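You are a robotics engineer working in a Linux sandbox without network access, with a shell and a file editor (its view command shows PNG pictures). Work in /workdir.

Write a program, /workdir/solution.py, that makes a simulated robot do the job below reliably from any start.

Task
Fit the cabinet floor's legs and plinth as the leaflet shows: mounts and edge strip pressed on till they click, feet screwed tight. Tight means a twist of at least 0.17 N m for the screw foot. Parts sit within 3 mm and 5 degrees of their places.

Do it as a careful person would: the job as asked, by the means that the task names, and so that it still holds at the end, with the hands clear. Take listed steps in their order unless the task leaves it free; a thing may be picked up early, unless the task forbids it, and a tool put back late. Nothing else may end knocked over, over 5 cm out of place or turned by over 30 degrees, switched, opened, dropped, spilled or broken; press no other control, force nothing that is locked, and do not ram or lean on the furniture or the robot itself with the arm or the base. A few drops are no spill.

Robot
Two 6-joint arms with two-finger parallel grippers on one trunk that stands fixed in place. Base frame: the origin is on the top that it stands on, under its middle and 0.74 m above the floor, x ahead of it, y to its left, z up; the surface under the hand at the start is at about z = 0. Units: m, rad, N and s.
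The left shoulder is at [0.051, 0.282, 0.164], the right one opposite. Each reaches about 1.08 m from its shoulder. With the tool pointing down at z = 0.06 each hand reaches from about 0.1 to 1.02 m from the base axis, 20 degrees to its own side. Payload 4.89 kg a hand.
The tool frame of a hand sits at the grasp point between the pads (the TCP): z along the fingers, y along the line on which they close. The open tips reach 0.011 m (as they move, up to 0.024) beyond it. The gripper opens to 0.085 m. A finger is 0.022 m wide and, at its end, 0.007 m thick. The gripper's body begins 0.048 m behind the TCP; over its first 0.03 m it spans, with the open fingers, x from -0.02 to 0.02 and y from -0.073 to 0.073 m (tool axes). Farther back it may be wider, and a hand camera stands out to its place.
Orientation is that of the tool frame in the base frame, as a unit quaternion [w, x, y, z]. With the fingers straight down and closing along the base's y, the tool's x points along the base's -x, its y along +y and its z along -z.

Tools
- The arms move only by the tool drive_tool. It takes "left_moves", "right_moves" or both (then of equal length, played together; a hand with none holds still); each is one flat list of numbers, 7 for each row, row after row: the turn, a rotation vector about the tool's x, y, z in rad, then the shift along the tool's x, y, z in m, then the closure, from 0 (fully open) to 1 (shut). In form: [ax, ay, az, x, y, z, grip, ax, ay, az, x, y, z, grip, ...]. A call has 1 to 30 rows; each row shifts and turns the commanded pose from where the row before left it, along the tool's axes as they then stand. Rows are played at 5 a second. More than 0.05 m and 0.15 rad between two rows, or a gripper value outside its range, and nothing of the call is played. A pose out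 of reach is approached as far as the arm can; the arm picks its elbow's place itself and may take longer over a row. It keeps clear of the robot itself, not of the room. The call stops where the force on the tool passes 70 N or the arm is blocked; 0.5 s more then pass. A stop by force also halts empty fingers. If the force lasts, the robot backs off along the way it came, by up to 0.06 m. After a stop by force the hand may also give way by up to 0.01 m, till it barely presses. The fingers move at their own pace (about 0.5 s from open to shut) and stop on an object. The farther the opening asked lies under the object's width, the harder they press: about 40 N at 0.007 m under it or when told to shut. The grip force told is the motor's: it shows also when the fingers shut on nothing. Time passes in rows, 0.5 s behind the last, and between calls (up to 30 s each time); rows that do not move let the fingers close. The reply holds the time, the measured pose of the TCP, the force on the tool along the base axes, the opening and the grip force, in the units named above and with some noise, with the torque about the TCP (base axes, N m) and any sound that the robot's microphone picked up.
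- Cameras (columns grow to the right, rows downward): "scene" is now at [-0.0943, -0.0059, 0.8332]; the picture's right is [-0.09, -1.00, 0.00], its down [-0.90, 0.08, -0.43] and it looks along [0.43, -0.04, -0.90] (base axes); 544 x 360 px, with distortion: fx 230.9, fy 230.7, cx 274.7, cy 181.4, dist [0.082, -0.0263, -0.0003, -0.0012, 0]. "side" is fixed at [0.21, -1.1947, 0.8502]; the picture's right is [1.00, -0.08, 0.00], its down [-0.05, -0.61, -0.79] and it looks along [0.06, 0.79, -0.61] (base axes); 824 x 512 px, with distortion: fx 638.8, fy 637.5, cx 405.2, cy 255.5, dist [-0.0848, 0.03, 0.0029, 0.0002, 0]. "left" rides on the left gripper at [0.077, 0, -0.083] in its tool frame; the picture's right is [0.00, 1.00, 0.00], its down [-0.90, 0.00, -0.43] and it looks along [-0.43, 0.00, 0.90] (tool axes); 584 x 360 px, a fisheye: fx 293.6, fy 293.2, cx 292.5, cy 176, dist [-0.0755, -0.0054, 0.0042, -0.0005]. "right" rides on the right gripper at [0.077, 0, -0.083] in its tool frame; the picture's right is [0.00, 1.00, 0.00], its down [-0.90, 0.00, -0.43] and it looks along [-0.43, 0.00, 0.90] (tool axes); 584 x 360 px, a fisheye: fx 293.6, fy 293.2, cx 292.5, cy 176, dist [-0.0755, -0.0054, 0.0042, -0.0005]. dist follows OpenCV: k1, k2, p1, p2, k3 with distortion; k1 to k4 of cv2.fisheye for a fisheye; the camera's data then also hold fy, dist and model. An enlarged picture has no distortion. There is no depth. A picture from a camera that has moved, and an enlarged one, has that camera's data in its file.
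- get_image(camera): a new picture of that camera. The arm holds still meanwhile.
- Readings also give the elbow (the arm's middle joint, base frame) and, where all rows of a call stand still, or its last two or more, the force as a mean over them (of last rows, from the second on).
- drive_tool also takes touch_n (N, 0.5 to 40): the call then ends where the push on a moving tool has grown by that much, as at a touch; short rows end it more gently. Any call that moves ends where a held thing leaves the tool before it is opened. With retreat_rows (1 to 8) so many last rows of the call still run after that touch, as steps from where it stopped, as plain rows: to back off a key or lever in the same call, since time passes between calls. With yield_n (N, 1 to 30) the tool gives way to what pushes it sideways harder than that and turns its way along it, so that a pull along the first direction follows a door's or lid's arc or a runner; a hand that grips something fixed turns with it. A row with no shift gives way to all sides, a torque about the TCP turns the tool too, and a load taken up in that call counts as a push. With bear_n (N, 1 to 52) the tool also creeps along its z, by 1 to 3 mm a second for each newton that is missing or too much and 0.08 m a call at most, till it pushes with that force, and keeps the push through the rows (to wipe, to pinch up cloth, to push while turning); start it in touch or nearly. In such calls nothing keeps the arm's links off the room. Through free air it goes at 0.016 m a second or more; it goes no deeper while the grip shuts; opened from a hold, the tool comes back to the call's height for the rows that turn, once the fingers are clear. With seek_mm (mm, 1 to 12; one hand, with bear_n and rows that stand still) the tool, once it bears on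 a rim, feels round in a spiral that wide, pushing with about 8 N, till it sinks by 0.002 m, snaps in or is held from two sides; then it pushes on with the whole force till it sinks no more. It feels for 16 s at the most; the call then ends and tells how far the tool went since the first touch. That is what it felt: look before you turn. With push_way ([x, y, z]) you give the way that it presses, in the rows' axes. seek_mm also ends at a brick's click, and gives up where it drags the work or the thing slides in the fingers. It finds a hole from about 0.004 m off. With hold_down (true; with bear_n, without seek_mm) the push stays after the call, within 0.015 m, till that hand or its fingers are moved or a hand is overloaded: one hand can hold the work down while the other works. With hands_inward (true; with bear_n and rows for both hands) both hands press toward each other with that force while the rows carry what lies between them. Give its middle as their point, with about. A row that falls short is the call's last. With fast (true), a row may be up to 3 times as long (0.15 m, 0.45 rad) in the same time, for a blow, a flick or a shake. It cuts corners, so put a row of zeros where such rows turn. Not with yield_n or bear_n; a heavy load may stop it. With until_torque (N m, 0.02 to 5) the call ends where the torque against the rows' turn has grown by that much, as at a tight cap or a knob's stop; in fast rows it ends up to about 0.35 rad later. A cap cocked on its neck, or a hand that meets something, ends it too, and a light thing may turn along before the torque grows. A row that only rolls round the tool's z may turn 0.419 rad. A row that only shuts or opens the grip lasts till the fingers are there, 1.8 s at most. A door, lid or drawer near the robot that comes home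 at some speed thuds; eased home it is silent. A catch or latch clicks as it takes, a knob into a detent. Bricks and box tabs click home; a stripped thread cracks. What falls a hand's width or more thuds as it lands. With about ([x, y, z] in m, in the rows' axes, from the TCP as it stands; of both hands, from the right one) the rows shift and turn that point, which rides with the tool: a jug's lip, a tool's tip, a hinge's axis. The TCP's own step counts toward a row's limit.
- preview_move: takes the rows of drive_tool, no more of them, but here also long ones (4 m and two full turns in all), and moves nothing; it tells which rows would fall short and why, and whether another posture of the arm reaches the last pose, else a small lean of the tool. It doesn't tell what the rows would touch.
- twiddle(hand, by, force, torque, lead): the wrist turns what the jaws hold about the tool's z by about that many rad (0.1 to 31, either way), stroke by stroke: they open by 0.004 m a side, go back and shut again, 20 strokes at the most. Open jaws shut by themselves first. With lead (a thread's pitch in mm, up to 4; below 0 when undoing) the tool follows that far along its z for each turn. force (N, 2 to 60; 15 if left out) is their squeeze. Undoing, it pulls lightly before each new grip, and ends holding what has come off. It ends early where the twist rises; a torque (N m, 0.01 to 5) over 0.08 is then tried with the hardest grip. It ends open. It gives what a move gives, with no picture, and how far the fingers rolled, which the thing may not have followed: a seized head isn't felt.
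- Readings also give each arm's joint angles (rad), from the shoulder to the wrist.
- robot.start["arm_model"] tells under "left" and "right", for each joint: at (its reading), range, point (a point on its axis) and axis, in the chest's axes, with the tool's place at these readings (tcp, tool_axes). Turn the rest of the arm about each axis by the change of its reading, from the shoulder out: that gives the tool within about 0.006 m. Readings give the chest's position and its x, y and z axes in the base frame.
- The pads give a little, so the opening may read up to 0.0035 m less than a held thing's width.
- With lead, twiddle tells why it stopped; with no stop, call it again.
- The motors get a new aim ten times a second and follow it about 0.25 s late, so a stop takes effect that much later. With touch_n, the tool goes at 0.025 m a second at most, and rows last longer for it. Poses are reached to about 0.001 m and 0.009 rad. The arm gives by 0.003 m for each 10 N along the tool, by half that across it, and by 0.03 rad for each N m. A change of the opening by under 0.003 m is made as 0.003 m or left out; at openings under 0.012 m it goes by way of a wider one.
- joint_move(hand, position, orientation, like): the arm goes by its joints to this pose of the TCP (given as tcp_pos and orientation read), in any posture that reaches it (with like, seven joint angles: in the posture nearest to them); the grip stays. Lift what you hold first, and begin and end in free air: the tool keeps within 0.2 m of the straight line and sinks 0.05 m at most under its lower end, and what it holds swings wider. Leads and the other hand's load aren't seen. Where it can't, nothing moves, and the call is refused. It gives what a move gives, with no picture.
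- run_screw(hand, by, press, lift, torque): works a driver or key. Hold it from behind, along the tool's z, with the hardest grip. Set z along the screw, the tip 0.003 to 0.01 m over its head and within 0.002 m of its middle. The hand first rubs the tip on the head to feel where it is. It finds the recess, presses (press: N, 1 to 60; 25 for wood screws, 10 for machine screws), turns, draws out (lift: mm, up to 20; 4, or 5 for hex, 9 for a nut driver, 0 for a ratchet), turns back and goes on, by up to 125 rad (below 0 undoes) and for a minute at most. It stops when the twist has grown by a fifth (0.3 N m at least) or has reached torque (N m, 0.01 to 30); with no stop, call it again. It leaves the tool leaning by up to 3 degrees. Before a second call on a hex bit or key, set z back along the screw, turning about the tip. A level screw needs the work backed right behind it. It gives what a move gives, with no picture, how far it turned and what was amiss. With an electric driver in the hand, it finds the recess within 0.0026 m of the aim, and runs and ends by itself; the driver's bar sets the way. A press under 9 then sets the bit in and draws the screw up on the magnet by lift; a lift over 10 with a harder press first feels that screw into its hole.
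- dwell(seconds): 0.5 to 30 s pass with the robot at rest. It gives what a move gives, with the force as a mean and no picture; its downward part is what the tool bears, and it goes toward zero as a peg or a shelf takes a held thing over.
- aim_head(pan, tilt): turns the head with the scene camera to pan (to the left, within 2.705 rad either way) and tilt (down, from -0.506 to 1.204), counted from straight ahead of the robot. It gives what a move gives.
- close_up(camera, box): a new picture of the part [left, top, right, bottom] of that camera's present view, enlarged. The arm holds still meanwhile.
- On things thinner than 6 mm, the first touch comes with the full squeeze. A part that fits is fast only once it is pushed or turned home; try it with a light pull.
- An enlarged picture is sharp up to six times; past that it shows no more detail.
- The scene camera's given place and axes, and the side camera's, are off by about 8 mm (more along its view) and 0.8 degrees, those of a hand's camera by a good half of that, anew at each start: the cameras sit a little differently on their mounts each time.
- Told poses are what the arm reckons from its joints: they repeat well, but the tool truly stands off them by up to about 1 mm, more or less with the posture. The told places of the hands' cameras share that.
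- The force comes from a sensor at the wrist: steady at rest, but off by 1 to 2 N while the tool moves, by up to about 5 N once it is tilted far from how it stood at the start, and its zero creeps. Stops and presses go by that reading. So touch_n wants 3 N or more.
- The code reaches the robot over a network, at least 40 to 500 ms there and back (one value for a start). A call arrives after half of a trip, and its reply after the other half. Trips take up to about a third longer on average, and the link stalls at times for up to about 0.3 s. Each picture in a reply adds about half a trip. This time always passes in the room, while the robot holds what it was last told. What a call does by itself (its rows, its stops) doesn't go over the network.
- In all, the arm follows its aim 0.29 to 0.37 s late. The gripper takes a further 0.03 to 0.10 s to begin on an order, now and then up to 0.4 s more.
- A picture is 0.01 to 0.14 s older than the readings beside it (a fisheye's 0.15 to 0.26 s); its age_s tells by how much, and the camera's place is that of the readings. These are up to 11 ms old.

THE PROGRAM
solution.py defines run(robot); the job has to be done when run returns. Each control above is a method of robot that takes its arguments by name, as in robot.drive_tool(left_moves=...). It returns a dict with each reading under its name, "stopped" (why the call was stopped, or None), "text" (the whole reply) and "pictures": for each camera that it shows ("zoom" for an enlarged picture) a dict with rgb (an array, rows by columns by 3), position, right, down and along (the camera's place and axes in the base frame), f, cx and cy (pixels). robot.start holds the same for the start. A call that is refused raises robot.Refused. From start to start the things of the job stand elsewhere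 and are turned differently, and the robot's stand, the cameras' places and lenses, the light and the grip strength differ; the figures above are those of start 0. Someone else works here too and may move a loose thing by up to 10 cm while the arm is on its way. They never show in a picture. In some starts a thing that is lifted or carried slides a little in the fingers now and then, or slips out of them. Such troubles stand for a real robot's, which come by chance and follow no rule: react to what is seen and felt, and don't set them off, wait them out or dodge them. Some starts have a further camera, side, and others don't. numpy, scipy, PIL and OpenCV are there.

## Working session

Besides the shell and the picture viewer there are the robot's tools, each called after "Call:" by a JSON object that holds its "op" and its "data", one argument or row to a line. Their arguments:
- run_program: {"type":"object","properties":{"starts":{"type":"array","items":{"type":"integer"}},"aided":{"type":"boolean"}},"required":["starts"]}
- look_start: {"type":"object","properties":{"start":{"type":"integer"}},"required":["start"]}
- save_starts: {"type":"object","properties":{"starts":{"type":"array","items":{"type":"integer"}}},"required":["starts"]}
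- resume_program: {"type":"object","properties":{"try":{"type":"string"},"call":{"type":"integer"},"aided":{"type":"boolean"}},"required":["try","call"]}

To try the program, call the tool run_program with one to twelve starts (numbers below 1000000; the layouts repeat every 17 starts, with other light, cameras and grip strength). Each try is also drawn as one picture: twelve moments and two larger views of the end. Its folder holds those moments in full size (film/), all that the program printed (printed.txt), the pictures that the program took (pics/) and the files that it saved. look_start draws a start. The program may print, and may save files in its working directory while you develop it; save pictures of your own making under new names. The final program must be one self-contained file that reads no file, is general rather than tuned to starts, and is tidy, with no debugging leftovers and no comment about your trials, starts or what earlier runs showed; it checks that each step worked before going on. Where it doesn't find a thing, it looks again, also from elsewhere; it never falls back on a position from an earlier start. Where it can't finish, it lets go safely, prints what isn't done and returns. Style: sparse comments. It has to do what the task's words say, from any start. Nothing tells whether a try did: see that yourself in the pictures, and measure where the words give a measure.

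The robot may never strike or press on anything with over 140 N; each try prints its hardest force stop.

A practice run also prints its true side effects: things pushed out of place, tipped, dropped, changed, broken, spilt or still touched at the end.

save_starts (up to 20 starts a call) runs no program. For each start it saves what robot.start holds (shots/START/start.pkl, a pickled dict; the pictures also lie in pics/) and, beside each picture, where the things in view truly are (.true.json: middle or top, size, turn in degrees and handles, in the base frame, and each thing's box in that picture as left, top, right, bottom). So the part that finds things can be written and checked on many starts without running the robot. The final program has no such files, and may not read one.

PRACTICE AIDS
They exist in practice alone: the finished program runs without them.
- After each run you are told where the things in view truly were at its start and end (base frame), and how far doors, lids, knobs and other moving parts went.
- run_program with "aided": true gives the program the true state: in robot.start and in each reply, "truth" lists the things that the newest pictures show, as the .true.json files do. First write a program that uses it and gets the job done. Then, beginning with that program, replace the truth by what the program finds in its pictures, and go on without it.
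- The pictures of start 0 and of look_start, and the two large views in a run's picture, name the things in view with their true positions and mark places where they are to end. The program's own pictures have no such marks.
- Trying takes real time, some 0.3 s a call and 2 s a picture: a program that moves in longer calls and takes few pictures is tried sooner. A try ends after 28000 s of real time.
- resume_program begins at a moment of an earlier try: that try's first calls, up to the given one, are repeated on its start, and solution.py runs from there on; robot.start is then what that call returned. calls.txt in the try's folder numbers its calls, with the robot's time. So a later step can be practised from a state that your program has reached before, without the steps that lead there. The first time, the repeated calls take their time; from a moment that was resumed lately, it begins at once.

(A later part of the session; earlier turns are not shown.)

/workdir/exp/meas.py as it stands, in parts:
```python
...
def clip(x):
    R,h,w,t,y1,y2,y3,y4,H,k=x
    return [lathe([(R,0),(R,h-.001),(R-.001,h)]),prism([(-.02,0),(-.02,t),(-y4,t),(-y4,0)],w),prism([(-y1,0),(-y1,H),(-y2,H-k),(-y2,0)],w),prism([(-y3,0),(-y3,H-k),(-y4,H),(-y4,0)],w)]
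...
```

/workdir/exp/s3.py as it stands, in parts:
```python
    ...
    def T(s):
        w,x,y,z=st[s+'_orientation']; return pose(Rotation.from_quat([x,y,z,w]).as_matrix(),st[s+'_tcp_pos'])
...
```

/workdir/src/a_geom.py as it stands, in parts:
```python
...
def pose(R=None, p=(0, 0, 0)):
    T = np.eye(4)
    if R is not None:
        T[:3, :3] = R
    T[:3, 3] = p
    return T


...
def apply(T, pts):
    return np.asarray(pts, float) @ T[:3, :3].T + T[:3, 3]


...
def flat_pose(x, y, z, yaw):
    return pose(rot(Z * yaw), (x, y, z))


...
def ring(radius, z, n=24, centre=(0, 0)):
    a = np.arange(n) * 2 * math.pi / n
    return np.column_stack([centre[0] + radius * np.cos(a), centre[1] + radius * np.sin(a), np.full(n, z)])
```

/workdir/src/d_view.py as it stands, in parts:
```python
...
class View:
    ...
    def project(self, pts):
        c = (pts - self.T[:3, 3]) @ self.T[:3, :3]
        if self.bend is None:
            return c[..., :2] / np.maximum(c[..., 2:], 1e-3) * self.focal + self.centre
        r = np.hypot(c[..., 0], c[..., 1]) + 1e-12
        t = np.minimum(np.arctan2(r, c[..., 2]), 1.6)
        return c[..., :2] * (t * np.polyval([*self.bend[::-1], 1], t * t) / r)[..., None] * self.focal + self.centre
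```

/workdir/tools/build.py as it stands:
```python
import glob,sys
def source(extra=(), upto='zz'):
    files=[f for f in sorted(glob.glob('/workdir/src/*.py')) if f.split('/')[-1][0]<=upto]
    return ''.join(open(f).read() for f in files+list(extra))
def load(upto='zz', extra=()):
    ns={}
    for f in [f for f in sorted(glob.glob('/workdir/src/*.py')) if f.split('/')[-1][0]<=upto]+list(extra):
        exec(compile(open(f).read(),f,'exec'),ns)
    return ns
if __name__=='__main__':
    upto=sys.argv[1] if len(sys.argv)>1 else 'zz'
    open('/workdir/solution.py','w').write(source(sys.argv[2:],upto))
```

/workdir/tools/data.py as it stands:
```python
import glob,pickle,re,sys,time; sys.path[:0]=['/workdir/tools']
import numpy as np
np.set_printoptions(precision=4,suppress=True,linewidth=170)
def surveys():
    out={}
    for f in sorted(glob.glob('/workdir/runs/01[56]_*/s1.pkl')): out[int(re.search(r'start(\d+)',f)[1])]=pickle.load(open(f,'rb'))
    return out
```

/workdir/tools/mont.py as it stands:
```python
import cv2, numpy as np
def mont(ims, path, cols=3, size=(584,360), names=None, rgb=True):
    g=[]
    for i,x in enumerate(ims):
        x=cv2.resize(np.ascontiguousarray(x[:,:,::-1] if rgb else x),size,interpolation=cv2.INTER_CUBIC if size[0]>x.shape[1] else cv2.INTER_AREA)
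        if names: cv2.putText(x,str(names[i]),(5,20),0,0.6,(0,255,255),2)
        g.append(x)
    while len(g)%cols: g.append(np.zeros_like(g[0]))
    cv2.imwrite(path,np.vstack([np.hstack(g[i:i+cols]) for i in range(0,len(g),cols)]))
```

```bash
cd /workdir; cat > exp/col.py <<'E'
import sys; sys.path[:0]=['tools']
from data import *
import build; globals().update(build.load())
D=surveys(); S={}
gx,gy=np.meshgrid(np.arange(0.1,0.7,0.02),np.arange(-0.65,0.65,0.02)); G=np.column_stack([gx.ravel(),gy.ravel(),0*gx.ravel()])
def samp(v,P):
    uv=v.project(np.atleast_2d(P)); ok=(abs(uv[:,0]-292)<240)&(uv[:,1]>4)&(uv[:,1]<215); uv=uv[ok].round().astype(int); return v.sm[uv[:,1],uv[:,0]]
feat=lambda c: np.stack([np.log(c[...,1]+4),np.log((c[...,0]+4)/(c[...,1]+4)),np.log((c[...,1]+4)/(c[...,2]+4))],-1)
for n,d in D.items():
    line_=[]
    for p in d['views']:
        v=View(p); v.sm=cv2.GaussianBlur(v.rgb.astype(np.float32),(0,0),1.0)
        f=feat(samp(v,G)); f=f[(f[:,1]>0.05)&(f[:,1]<0.3)&(f[:,2]>0.12)&(f[:,2]<0.5)]; tab=np.median(f,0); S.setdefault('TABLE',[]).append(tab)
        for t in d['truth']:
            c=np.array(t['centre']); T=flat_pose(*c,math.radians(t['yaw'])); nm=t['name']
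            if 'panel' in nm: P=apply(T,[(a,b,0.009) for a in(-.06,.06) for b in(-.07,0,.07)])
            elif 'foot' in nm: P=c+Z*(0.028 if t['tilt']==0 else 0)
            elif 'board' in nm or 'strip' in nm: P=apply(T,[(a,0,0) for a in np.linspace(-.12,.12,9)])
            elif 'clip' in nm: P=apply(T,ring(0.02,0.005,12,(0,0.014)))
            elif 'leaf' in nm: P=apply(T,[(a,-0.08,-0.11) for a in np.linspace(-.19,.19,19)])
            else: P=c
            c=samp(v,P)
            if len(c)<max(1,len(np.atleast_2d(P))*0.6): continue
            f=feat(c); f=f[np.argsort(f[:,1])[-3]] if 'clip' in nm else np.median(f,0)
            S.setdefault(nm,[]).append(f-tab)
            if 'panel' in nm: S.setdefault('PANEL',[]).append(f); line_.append('%d/%d/%d'%tuple(np.median(c,0)))
    print(n,' '.join(line_))
for k,f in S.items(): print(k[:16].ljust(16),len(f),*[np.percentile(np.array(f)[:,i],[2,10,50,90,98]).round(2) for i in range(3)])
E
python exp/col.py
```

```text
0 232/234/231 249/243/237 254/247/239 254/254/254 237/236/232 239/240/238 234/240/240
6 254/254/254 253/253/254 254/254/254 253/253/253 254/254/254
9 248/253/251 254/254/254 245/253/243 254/254/253 244/247/237
18 243/235/220 240/233/218 235/251/253 248/253/253 245/254/253
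19 227/234/235 253/253/249 254/254/254
20 227/227/216 250/254/254 254/254/254 254/253/247 236/234/227
21 232/237/236 235/237/235 224/227/229 223/227/228 238/243/243 239/245/243
22 252/253/254 254/254/254 247/252/253 234/239/240 254/254/254 254/253/253
24 251/254/245 242/244/232 252/253/248 254/254/254 254/254/254 254/254/254 246/250/240
25 240/231/234 247/249/248 254/254/254 251/253/252 254/250/253 254/254/254
27 254/254/254 227/229/230 254/254/254 240/240/252 254/254/254
28 253/253/253 254/254/254 254/254/254 254/254/254 254/254/254 252/254/253 254/254/254 253/254/249
29 254/254/254 254/254/254 240/243/236 253/252/245
30 254/253/249 254/254/254 229/230/226 248/247/242 252/250/245 246/247/242
31 253/250/248 245/247/244 241/240/232 251/252/251 196/194/185 252/247/240 254/254/253 253/250/240
TABLE            154 [4.93 5.06 5.24 5.37 5.41] [0.09 0.1  0.13 0.15 0.18] [0.19 0.2  0.23 0.29 0.31]
cabinet floor pa 86 [0.12 0.18 0.29 0.43 0.53] [-0.18 -0.16 -0.13 -0.1  -0.09] [-0.29 -0.28 -0.23 -0.2  -0.18]
PANEL            86 [5.44 5.47 5.55 5.56 5.56] [-0.03 -0.02 -0.    0.01  0.03] [-0.01 -0.    0.    0.04  0.06]
plinth clip      150 [-1.71 -1.43 -0.91 -0.52 -0.  ] [0.14 0.32 0.58 0.81 0.89] [-0.11 -0.04  0.01  0.14  0.21]
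screw foot       168 [-0.6  -0.23  0.07  0.14  0.26] [-0.17 -0.16 -0.16 -0.13 -0.1 ] [-0.28 -0.27 -0.26 -0.23 -0.19]
leg mount        252 [-1.63 -1.4  -0.79 -0.51 -0.27] [-0.16 -0.15 -0.12  0.05  0.17] [-0.26 -0.25 -0.24 -0.13 -0.02]
plinth edge stri 78 [-0.57 -0.4   0.14  0.29  0.31] [-0.15 -0.13 -0.1  -0.06 -0.02] [-0.25 -0.23 -0.16 -0.08 -0.05]
leaflet          105 [0.07 0.1  0.17 0.3  0.44] [-0.15 -0.13 -0.11 -0.1  -0.09] [-0.21 -0.19 -0.17 -0.16 -0.16]
plinth board     114 [-0.92 -0.81 -0.61 -0.08  0.01] [0.04 0.07 0.13 0.2  0.25] [-0.14 -0.09 -0.04 -0.    0.04]
taped screw cart 19 [-0.22 -0.19  0.18  0.3   0.33] [-0.18 -0.15 -0.12 -0.09 -0.09] [-0.24 -0.23 -0.2  -0.06 -0.02]
```

```bash
cd /workdir; cat > src/d_view.py <<'E'


# ---------------------------------------------------------------- pictures

def above(value, level, soft):
    return np.clip(0.5 + (value - level) / (2 * soft), 0, 1)


# Each rule takes brightness, redness and yellowness as log ratios, with the bare bench at zero.
COLOURS = {
    "bench": lambda l, a, b: above(-np.abs(a), -0.07, 0.03) * above(-np.abs(b), -0.09, 0.03) * above(l, -0.9, 0.2),
    "dark": lambda l, a, b: above(-l, 0.3, 0.12) * above(-a - b, 0.22, 0.07) * above(a, -0.27, 0.05),
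    "grey": lambda l, a, b: above(l, -1.15, 0.25) * above(-a - b, 0.25, 0.08) * above(a, -0.27, 0.05),
    "white": lambda l, a, b: above(l, -0.12, 0.12) * above(-a - b, 0.15, 0.06),
    "red": lambda l, a, b: above(a - 0.3 * np.abs(b), 0.27 - 0.05 * l, 0.08),
    "brown": lambda l, a, b: above(a - b, 0.08, 0.04) * above(a, 0.0, 0.04) * above(-a, -0.33 + 0.08 * l, 0.06),
    "orange": lambda l, a, b: above(b + 0.06 * l, 0.06, 0.03) * above(b - 0.6 * a, 0.0, 0.04),
}


class View:
    """A picture with its camera's place and the bodies that hide part of it."""

    def __init__(self, picture, tone=(5.2, 0.13, 0.24)):
        u, _, vt = np.linalg.svd(np.column_stack([picture["right"], picture["down"], picture["along"]]))
        self.T = self.told = pose(u @ vt, picture["position"])
        self.focal = np.array([picture["f"], picture.get("fy", picture["f"])])
        self.centre = np.array([picture["cx"], picture["cy"]])
        self.bend = picture["dist"] if picture.get("model") == "fisheye" else None
        self.rgb = cv2.GaussianBlur(np.asarray(picture["rgb"], np.float32), (0, 0), 0.7)
        r, g, b = cv2.split(np.log(self.rgb + 4))
        self.shades = np.dstack([g, r - g, g - b])
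        some = self.shades[::4, ::4].reshape(-1, 3)
        bench = some[(some[:, 0] > 4.3) & (np.abs(some[:, 1] - 0.14) < 0.09) & (np.abs(some[:, 2] - 0.27) < 0.14)]
        self.tone = np.median(bench, 0) if len(bench) > 0.04 * len(some) and self.bend is not None else np.array(tone)
        self.maps = {}
        rows, cols = np.indices(g.shape)
        self.open = (np.hypot(cols - self.centre[0], rows - self.centre[1]) < 0.96 * self.focal[0]) | (self.bend is None)

    def project(self, pts):
        c = (pts - self.T[:3, 3]) @ self.T[:3, :3]
        if self.bend is None:
            return c[..., :2] / np.maximum(c[..., 2:], 1e-3) * self.focal + self.centre
        r = np.hypot(c[..., 0], c[..., 1]) + 1e-12
        t = np.minimum(np.arctan2(r, c[..., 2]), 1.6)
        return c[..., :2] * (t * np.polyval([*self.bend[::-1], 1], t * t) / r)[..., None] * self.focal + self.centre

    def colour(self, name):
        if name not in self.maps:
            self.maps[name] = COLOURS[name](*cv2.split((self.shades - self.tone).astype(np.float32))).astype(np.float32)
        return self.maps[name]
E
python - <<'E'
import sys; sys.path[:0]=['tools']
from data import *
import build; globals().update(build.load())
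from mont import mont
D=surveys(); ims=[]
for n,k in ((6,3),(31,6),(18,7),(29,2)):
    v=View(D[n]['views'][k]); c=v.colour
    ims+=[D[n]['views'][k]['rgb'],(255*np.dstack([c('dark'),c('white'),c('grey')])).astype(np.uint8),(255*np.dstack([c('red')+0.0,c('orange'),c('brown')])*0.75+60*c('bench')[...,None]).astype(np.uint8)]
mont(ims,'v/a.png',3)
E
```

```text
(no output)
```

View /workdir/v/a.png

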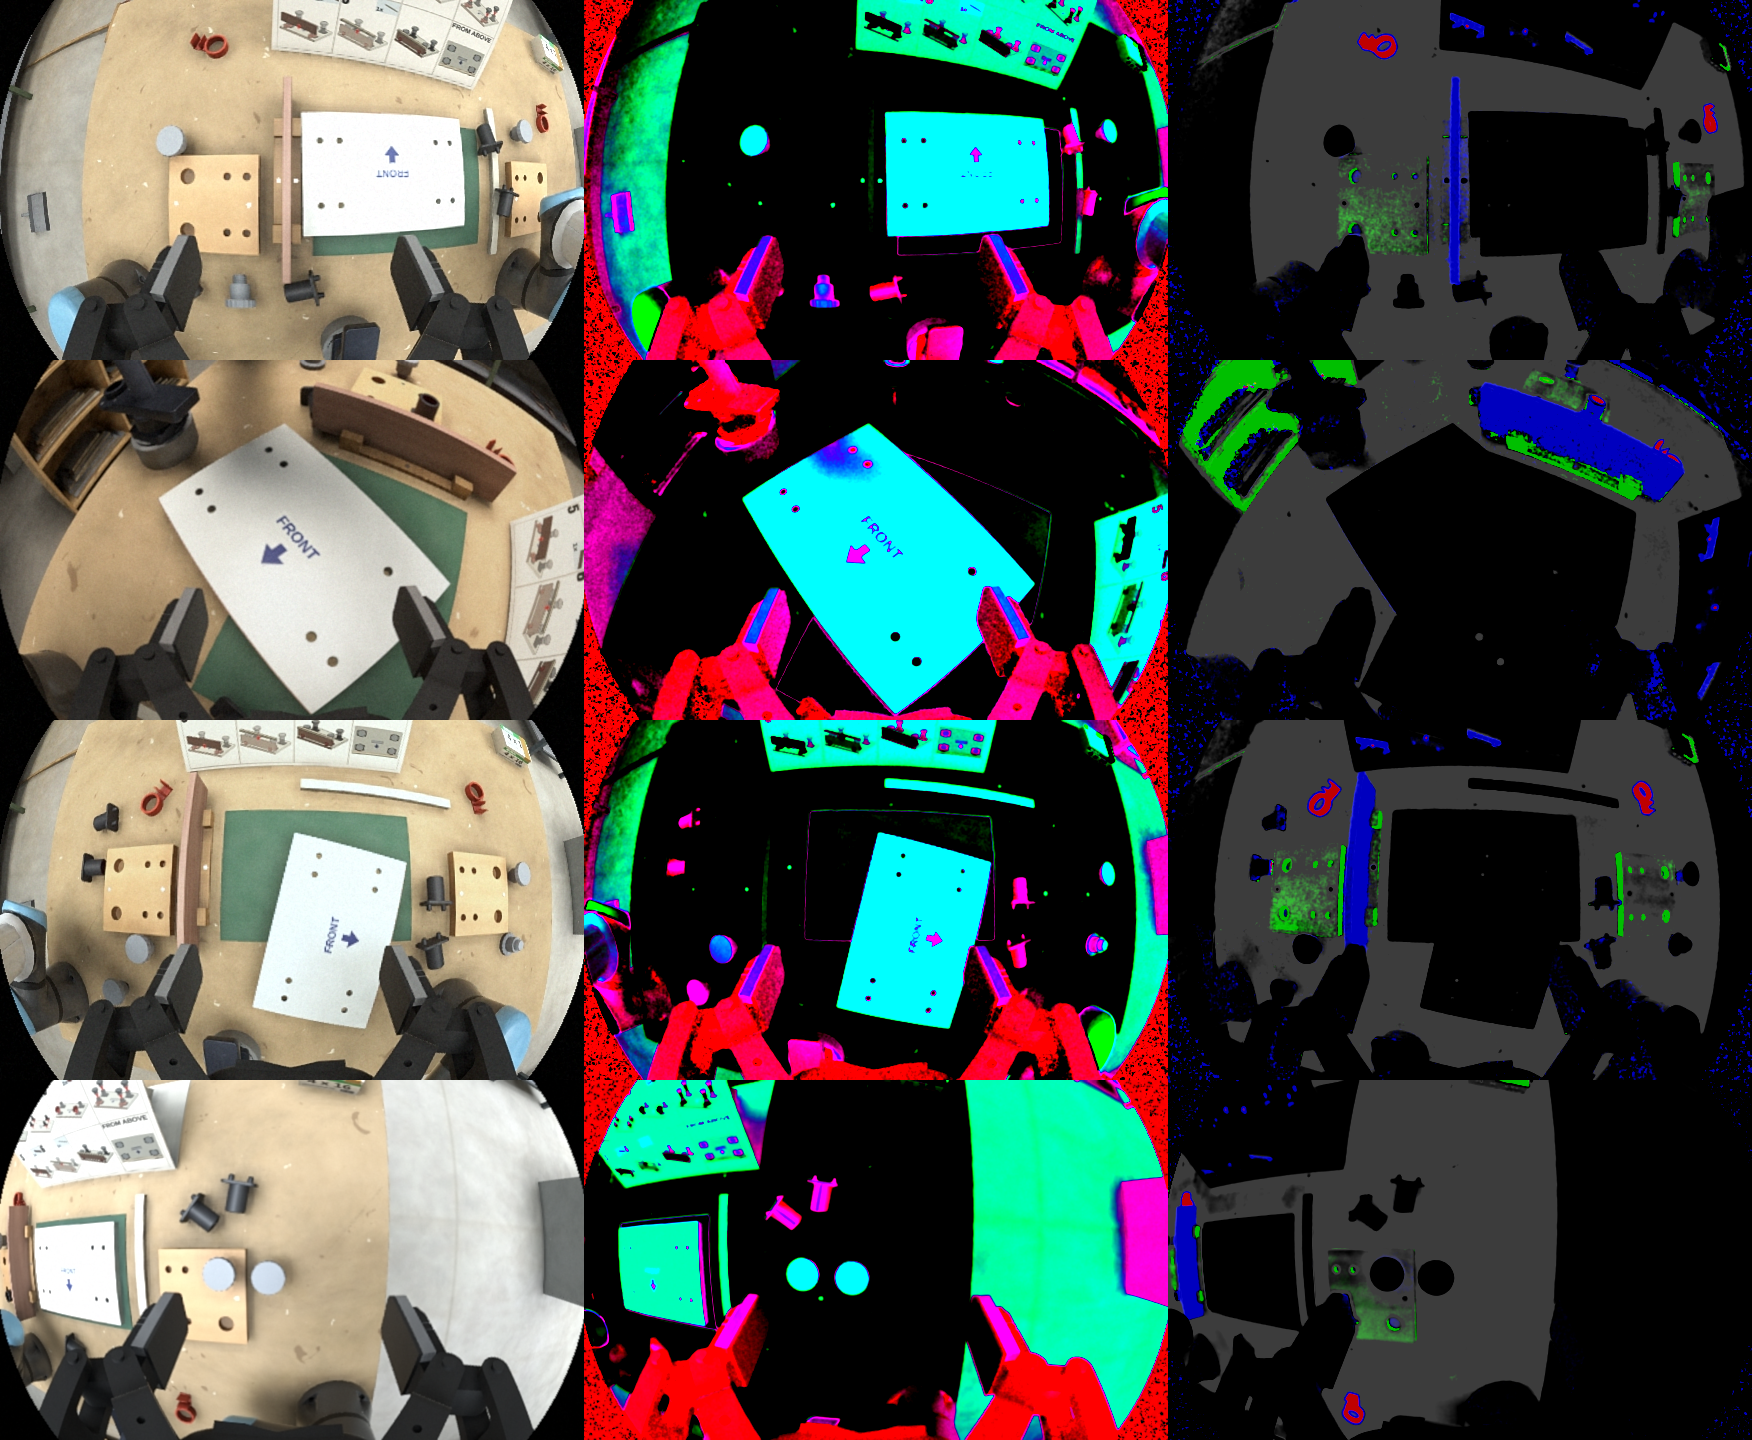

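```bash
cd /workdir && ls -la . src tools exp
```

```text
.:
total 64
drwxr-xr-x 10 agent agent  4096 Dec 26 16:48 .
drwxr-xr-x 22 root  root   4096 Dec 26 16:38 ..
drwxr-xr-x  2 agent agent  4096 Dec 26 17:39 exp
drwxr-xr-x  2 agent agent  4096 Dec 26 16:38 pics
drwxr-xr-x 36 agent agent  4096 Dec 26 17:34 runs
drwxr-xr-x 19 agent agent  4096 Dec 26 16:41 shots
-rw-r--r--  1 agent agent 17989 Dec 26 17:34 solution.py
drwxr-xr-x  2 agent agent  4096 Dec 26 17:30 src
drwxr-xr-x  3 agent agent  4096 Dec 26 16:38 start0
drwxr-xr-x  2 agent agent  4096 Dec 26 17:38 tools
drwxr-xr-x  2 agent agent  4096 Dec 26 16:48 v

exp:
total 96
drwxr-xr-x  2 agent agent 4096 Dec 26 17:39 .
drwxr-xr-x 10 agent agent 4096 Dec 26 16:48 ..
-rw-r--r--  1 agent agent  256 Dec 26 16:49 E.npy
-rw-r--r--  1 agent agent 2213 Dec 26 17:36 an2.py
-rw-r--r--  1 agent agent  994 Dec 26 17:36 an3.py
-rw-r--r--  1 agent agent 1440 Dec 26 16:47 base0.py
-rw-r--r--  1 agent agent  265 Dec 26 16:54 brief.py
-rw-r--r--  1 agent agent 2464 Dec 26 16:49 cal1.py
-rw-r--r--  1 agent agent 1874 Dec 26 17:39 col.py
-rw-r--r--  1 agent agent 1711 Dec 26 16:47 e1.py
-rw-r--r--  1 agent agent 2388 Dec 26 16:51 e2.py
-rw-r--r--  1 agent agent 1834 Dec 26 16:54 e3.py
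-rw-r--r--  1 agent agent 1003 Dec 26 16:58 e4.py
-rw-r--r--  1 agent agent 1397 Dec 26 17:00 e5.py
-rw-r--r--  1 agent agent  687 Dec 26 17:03 e6.py
-rw-r--r--  1 agent agent  733 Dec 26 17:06 e7.py
-rw-r--r--  1 agent agent  792 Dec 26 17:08 e8.py
-rw-r--r--  1 agent agent  726 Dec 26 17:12 e9.py
-rw-r--r--  1 agent agent  670 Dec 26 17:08 ecc.py
-rw-r--r--  1 agent agent 4791 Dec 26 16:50 meas.py
-rw-r--r--  1 agent agent 3445 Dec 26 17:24 s1.py
-rw-r--r--  1 agent agent 2733 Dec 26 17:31 s2.py
-rw-r--r--  1 agent agent 2324 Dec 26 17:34 s3.py

src:
total 32
drwxr-xr-x  2 agent agent  4096 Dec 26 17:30 .
drwxr-xr-x 10 agent agent  4096 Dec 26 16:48 ..
-rw-r--r--  1 agent agent  2044 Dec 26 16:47 a_geom.py
-rw-r--r--  1 agent agent  2906 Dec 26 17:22 b_solid.py
-rw-r--r--  1 agent agent 10798 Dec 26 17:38 c_arm.py
-rw-r--r--  1 agent agent  2814 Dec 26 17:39 d_view.py

tools:
total 28
drwxr-xr-x  2 agent agent 4096 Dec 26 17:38 .
drwxr-xr-x 10 agent agent 4096 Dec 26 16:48 ..
-rw-r--r--  1 agent agent  559 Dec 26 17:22 build.py
-rw-r--r--  1 agent agent  316 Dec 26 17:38 data.py
-rw-r--r--  1 agent agent  730 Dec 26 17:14 lay.py
-rw-r--r--  1 agent agent 1280 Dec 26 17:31 mock0.py
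-rw-r--r--  1 agent agent  513 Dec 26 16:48 mont.py
```

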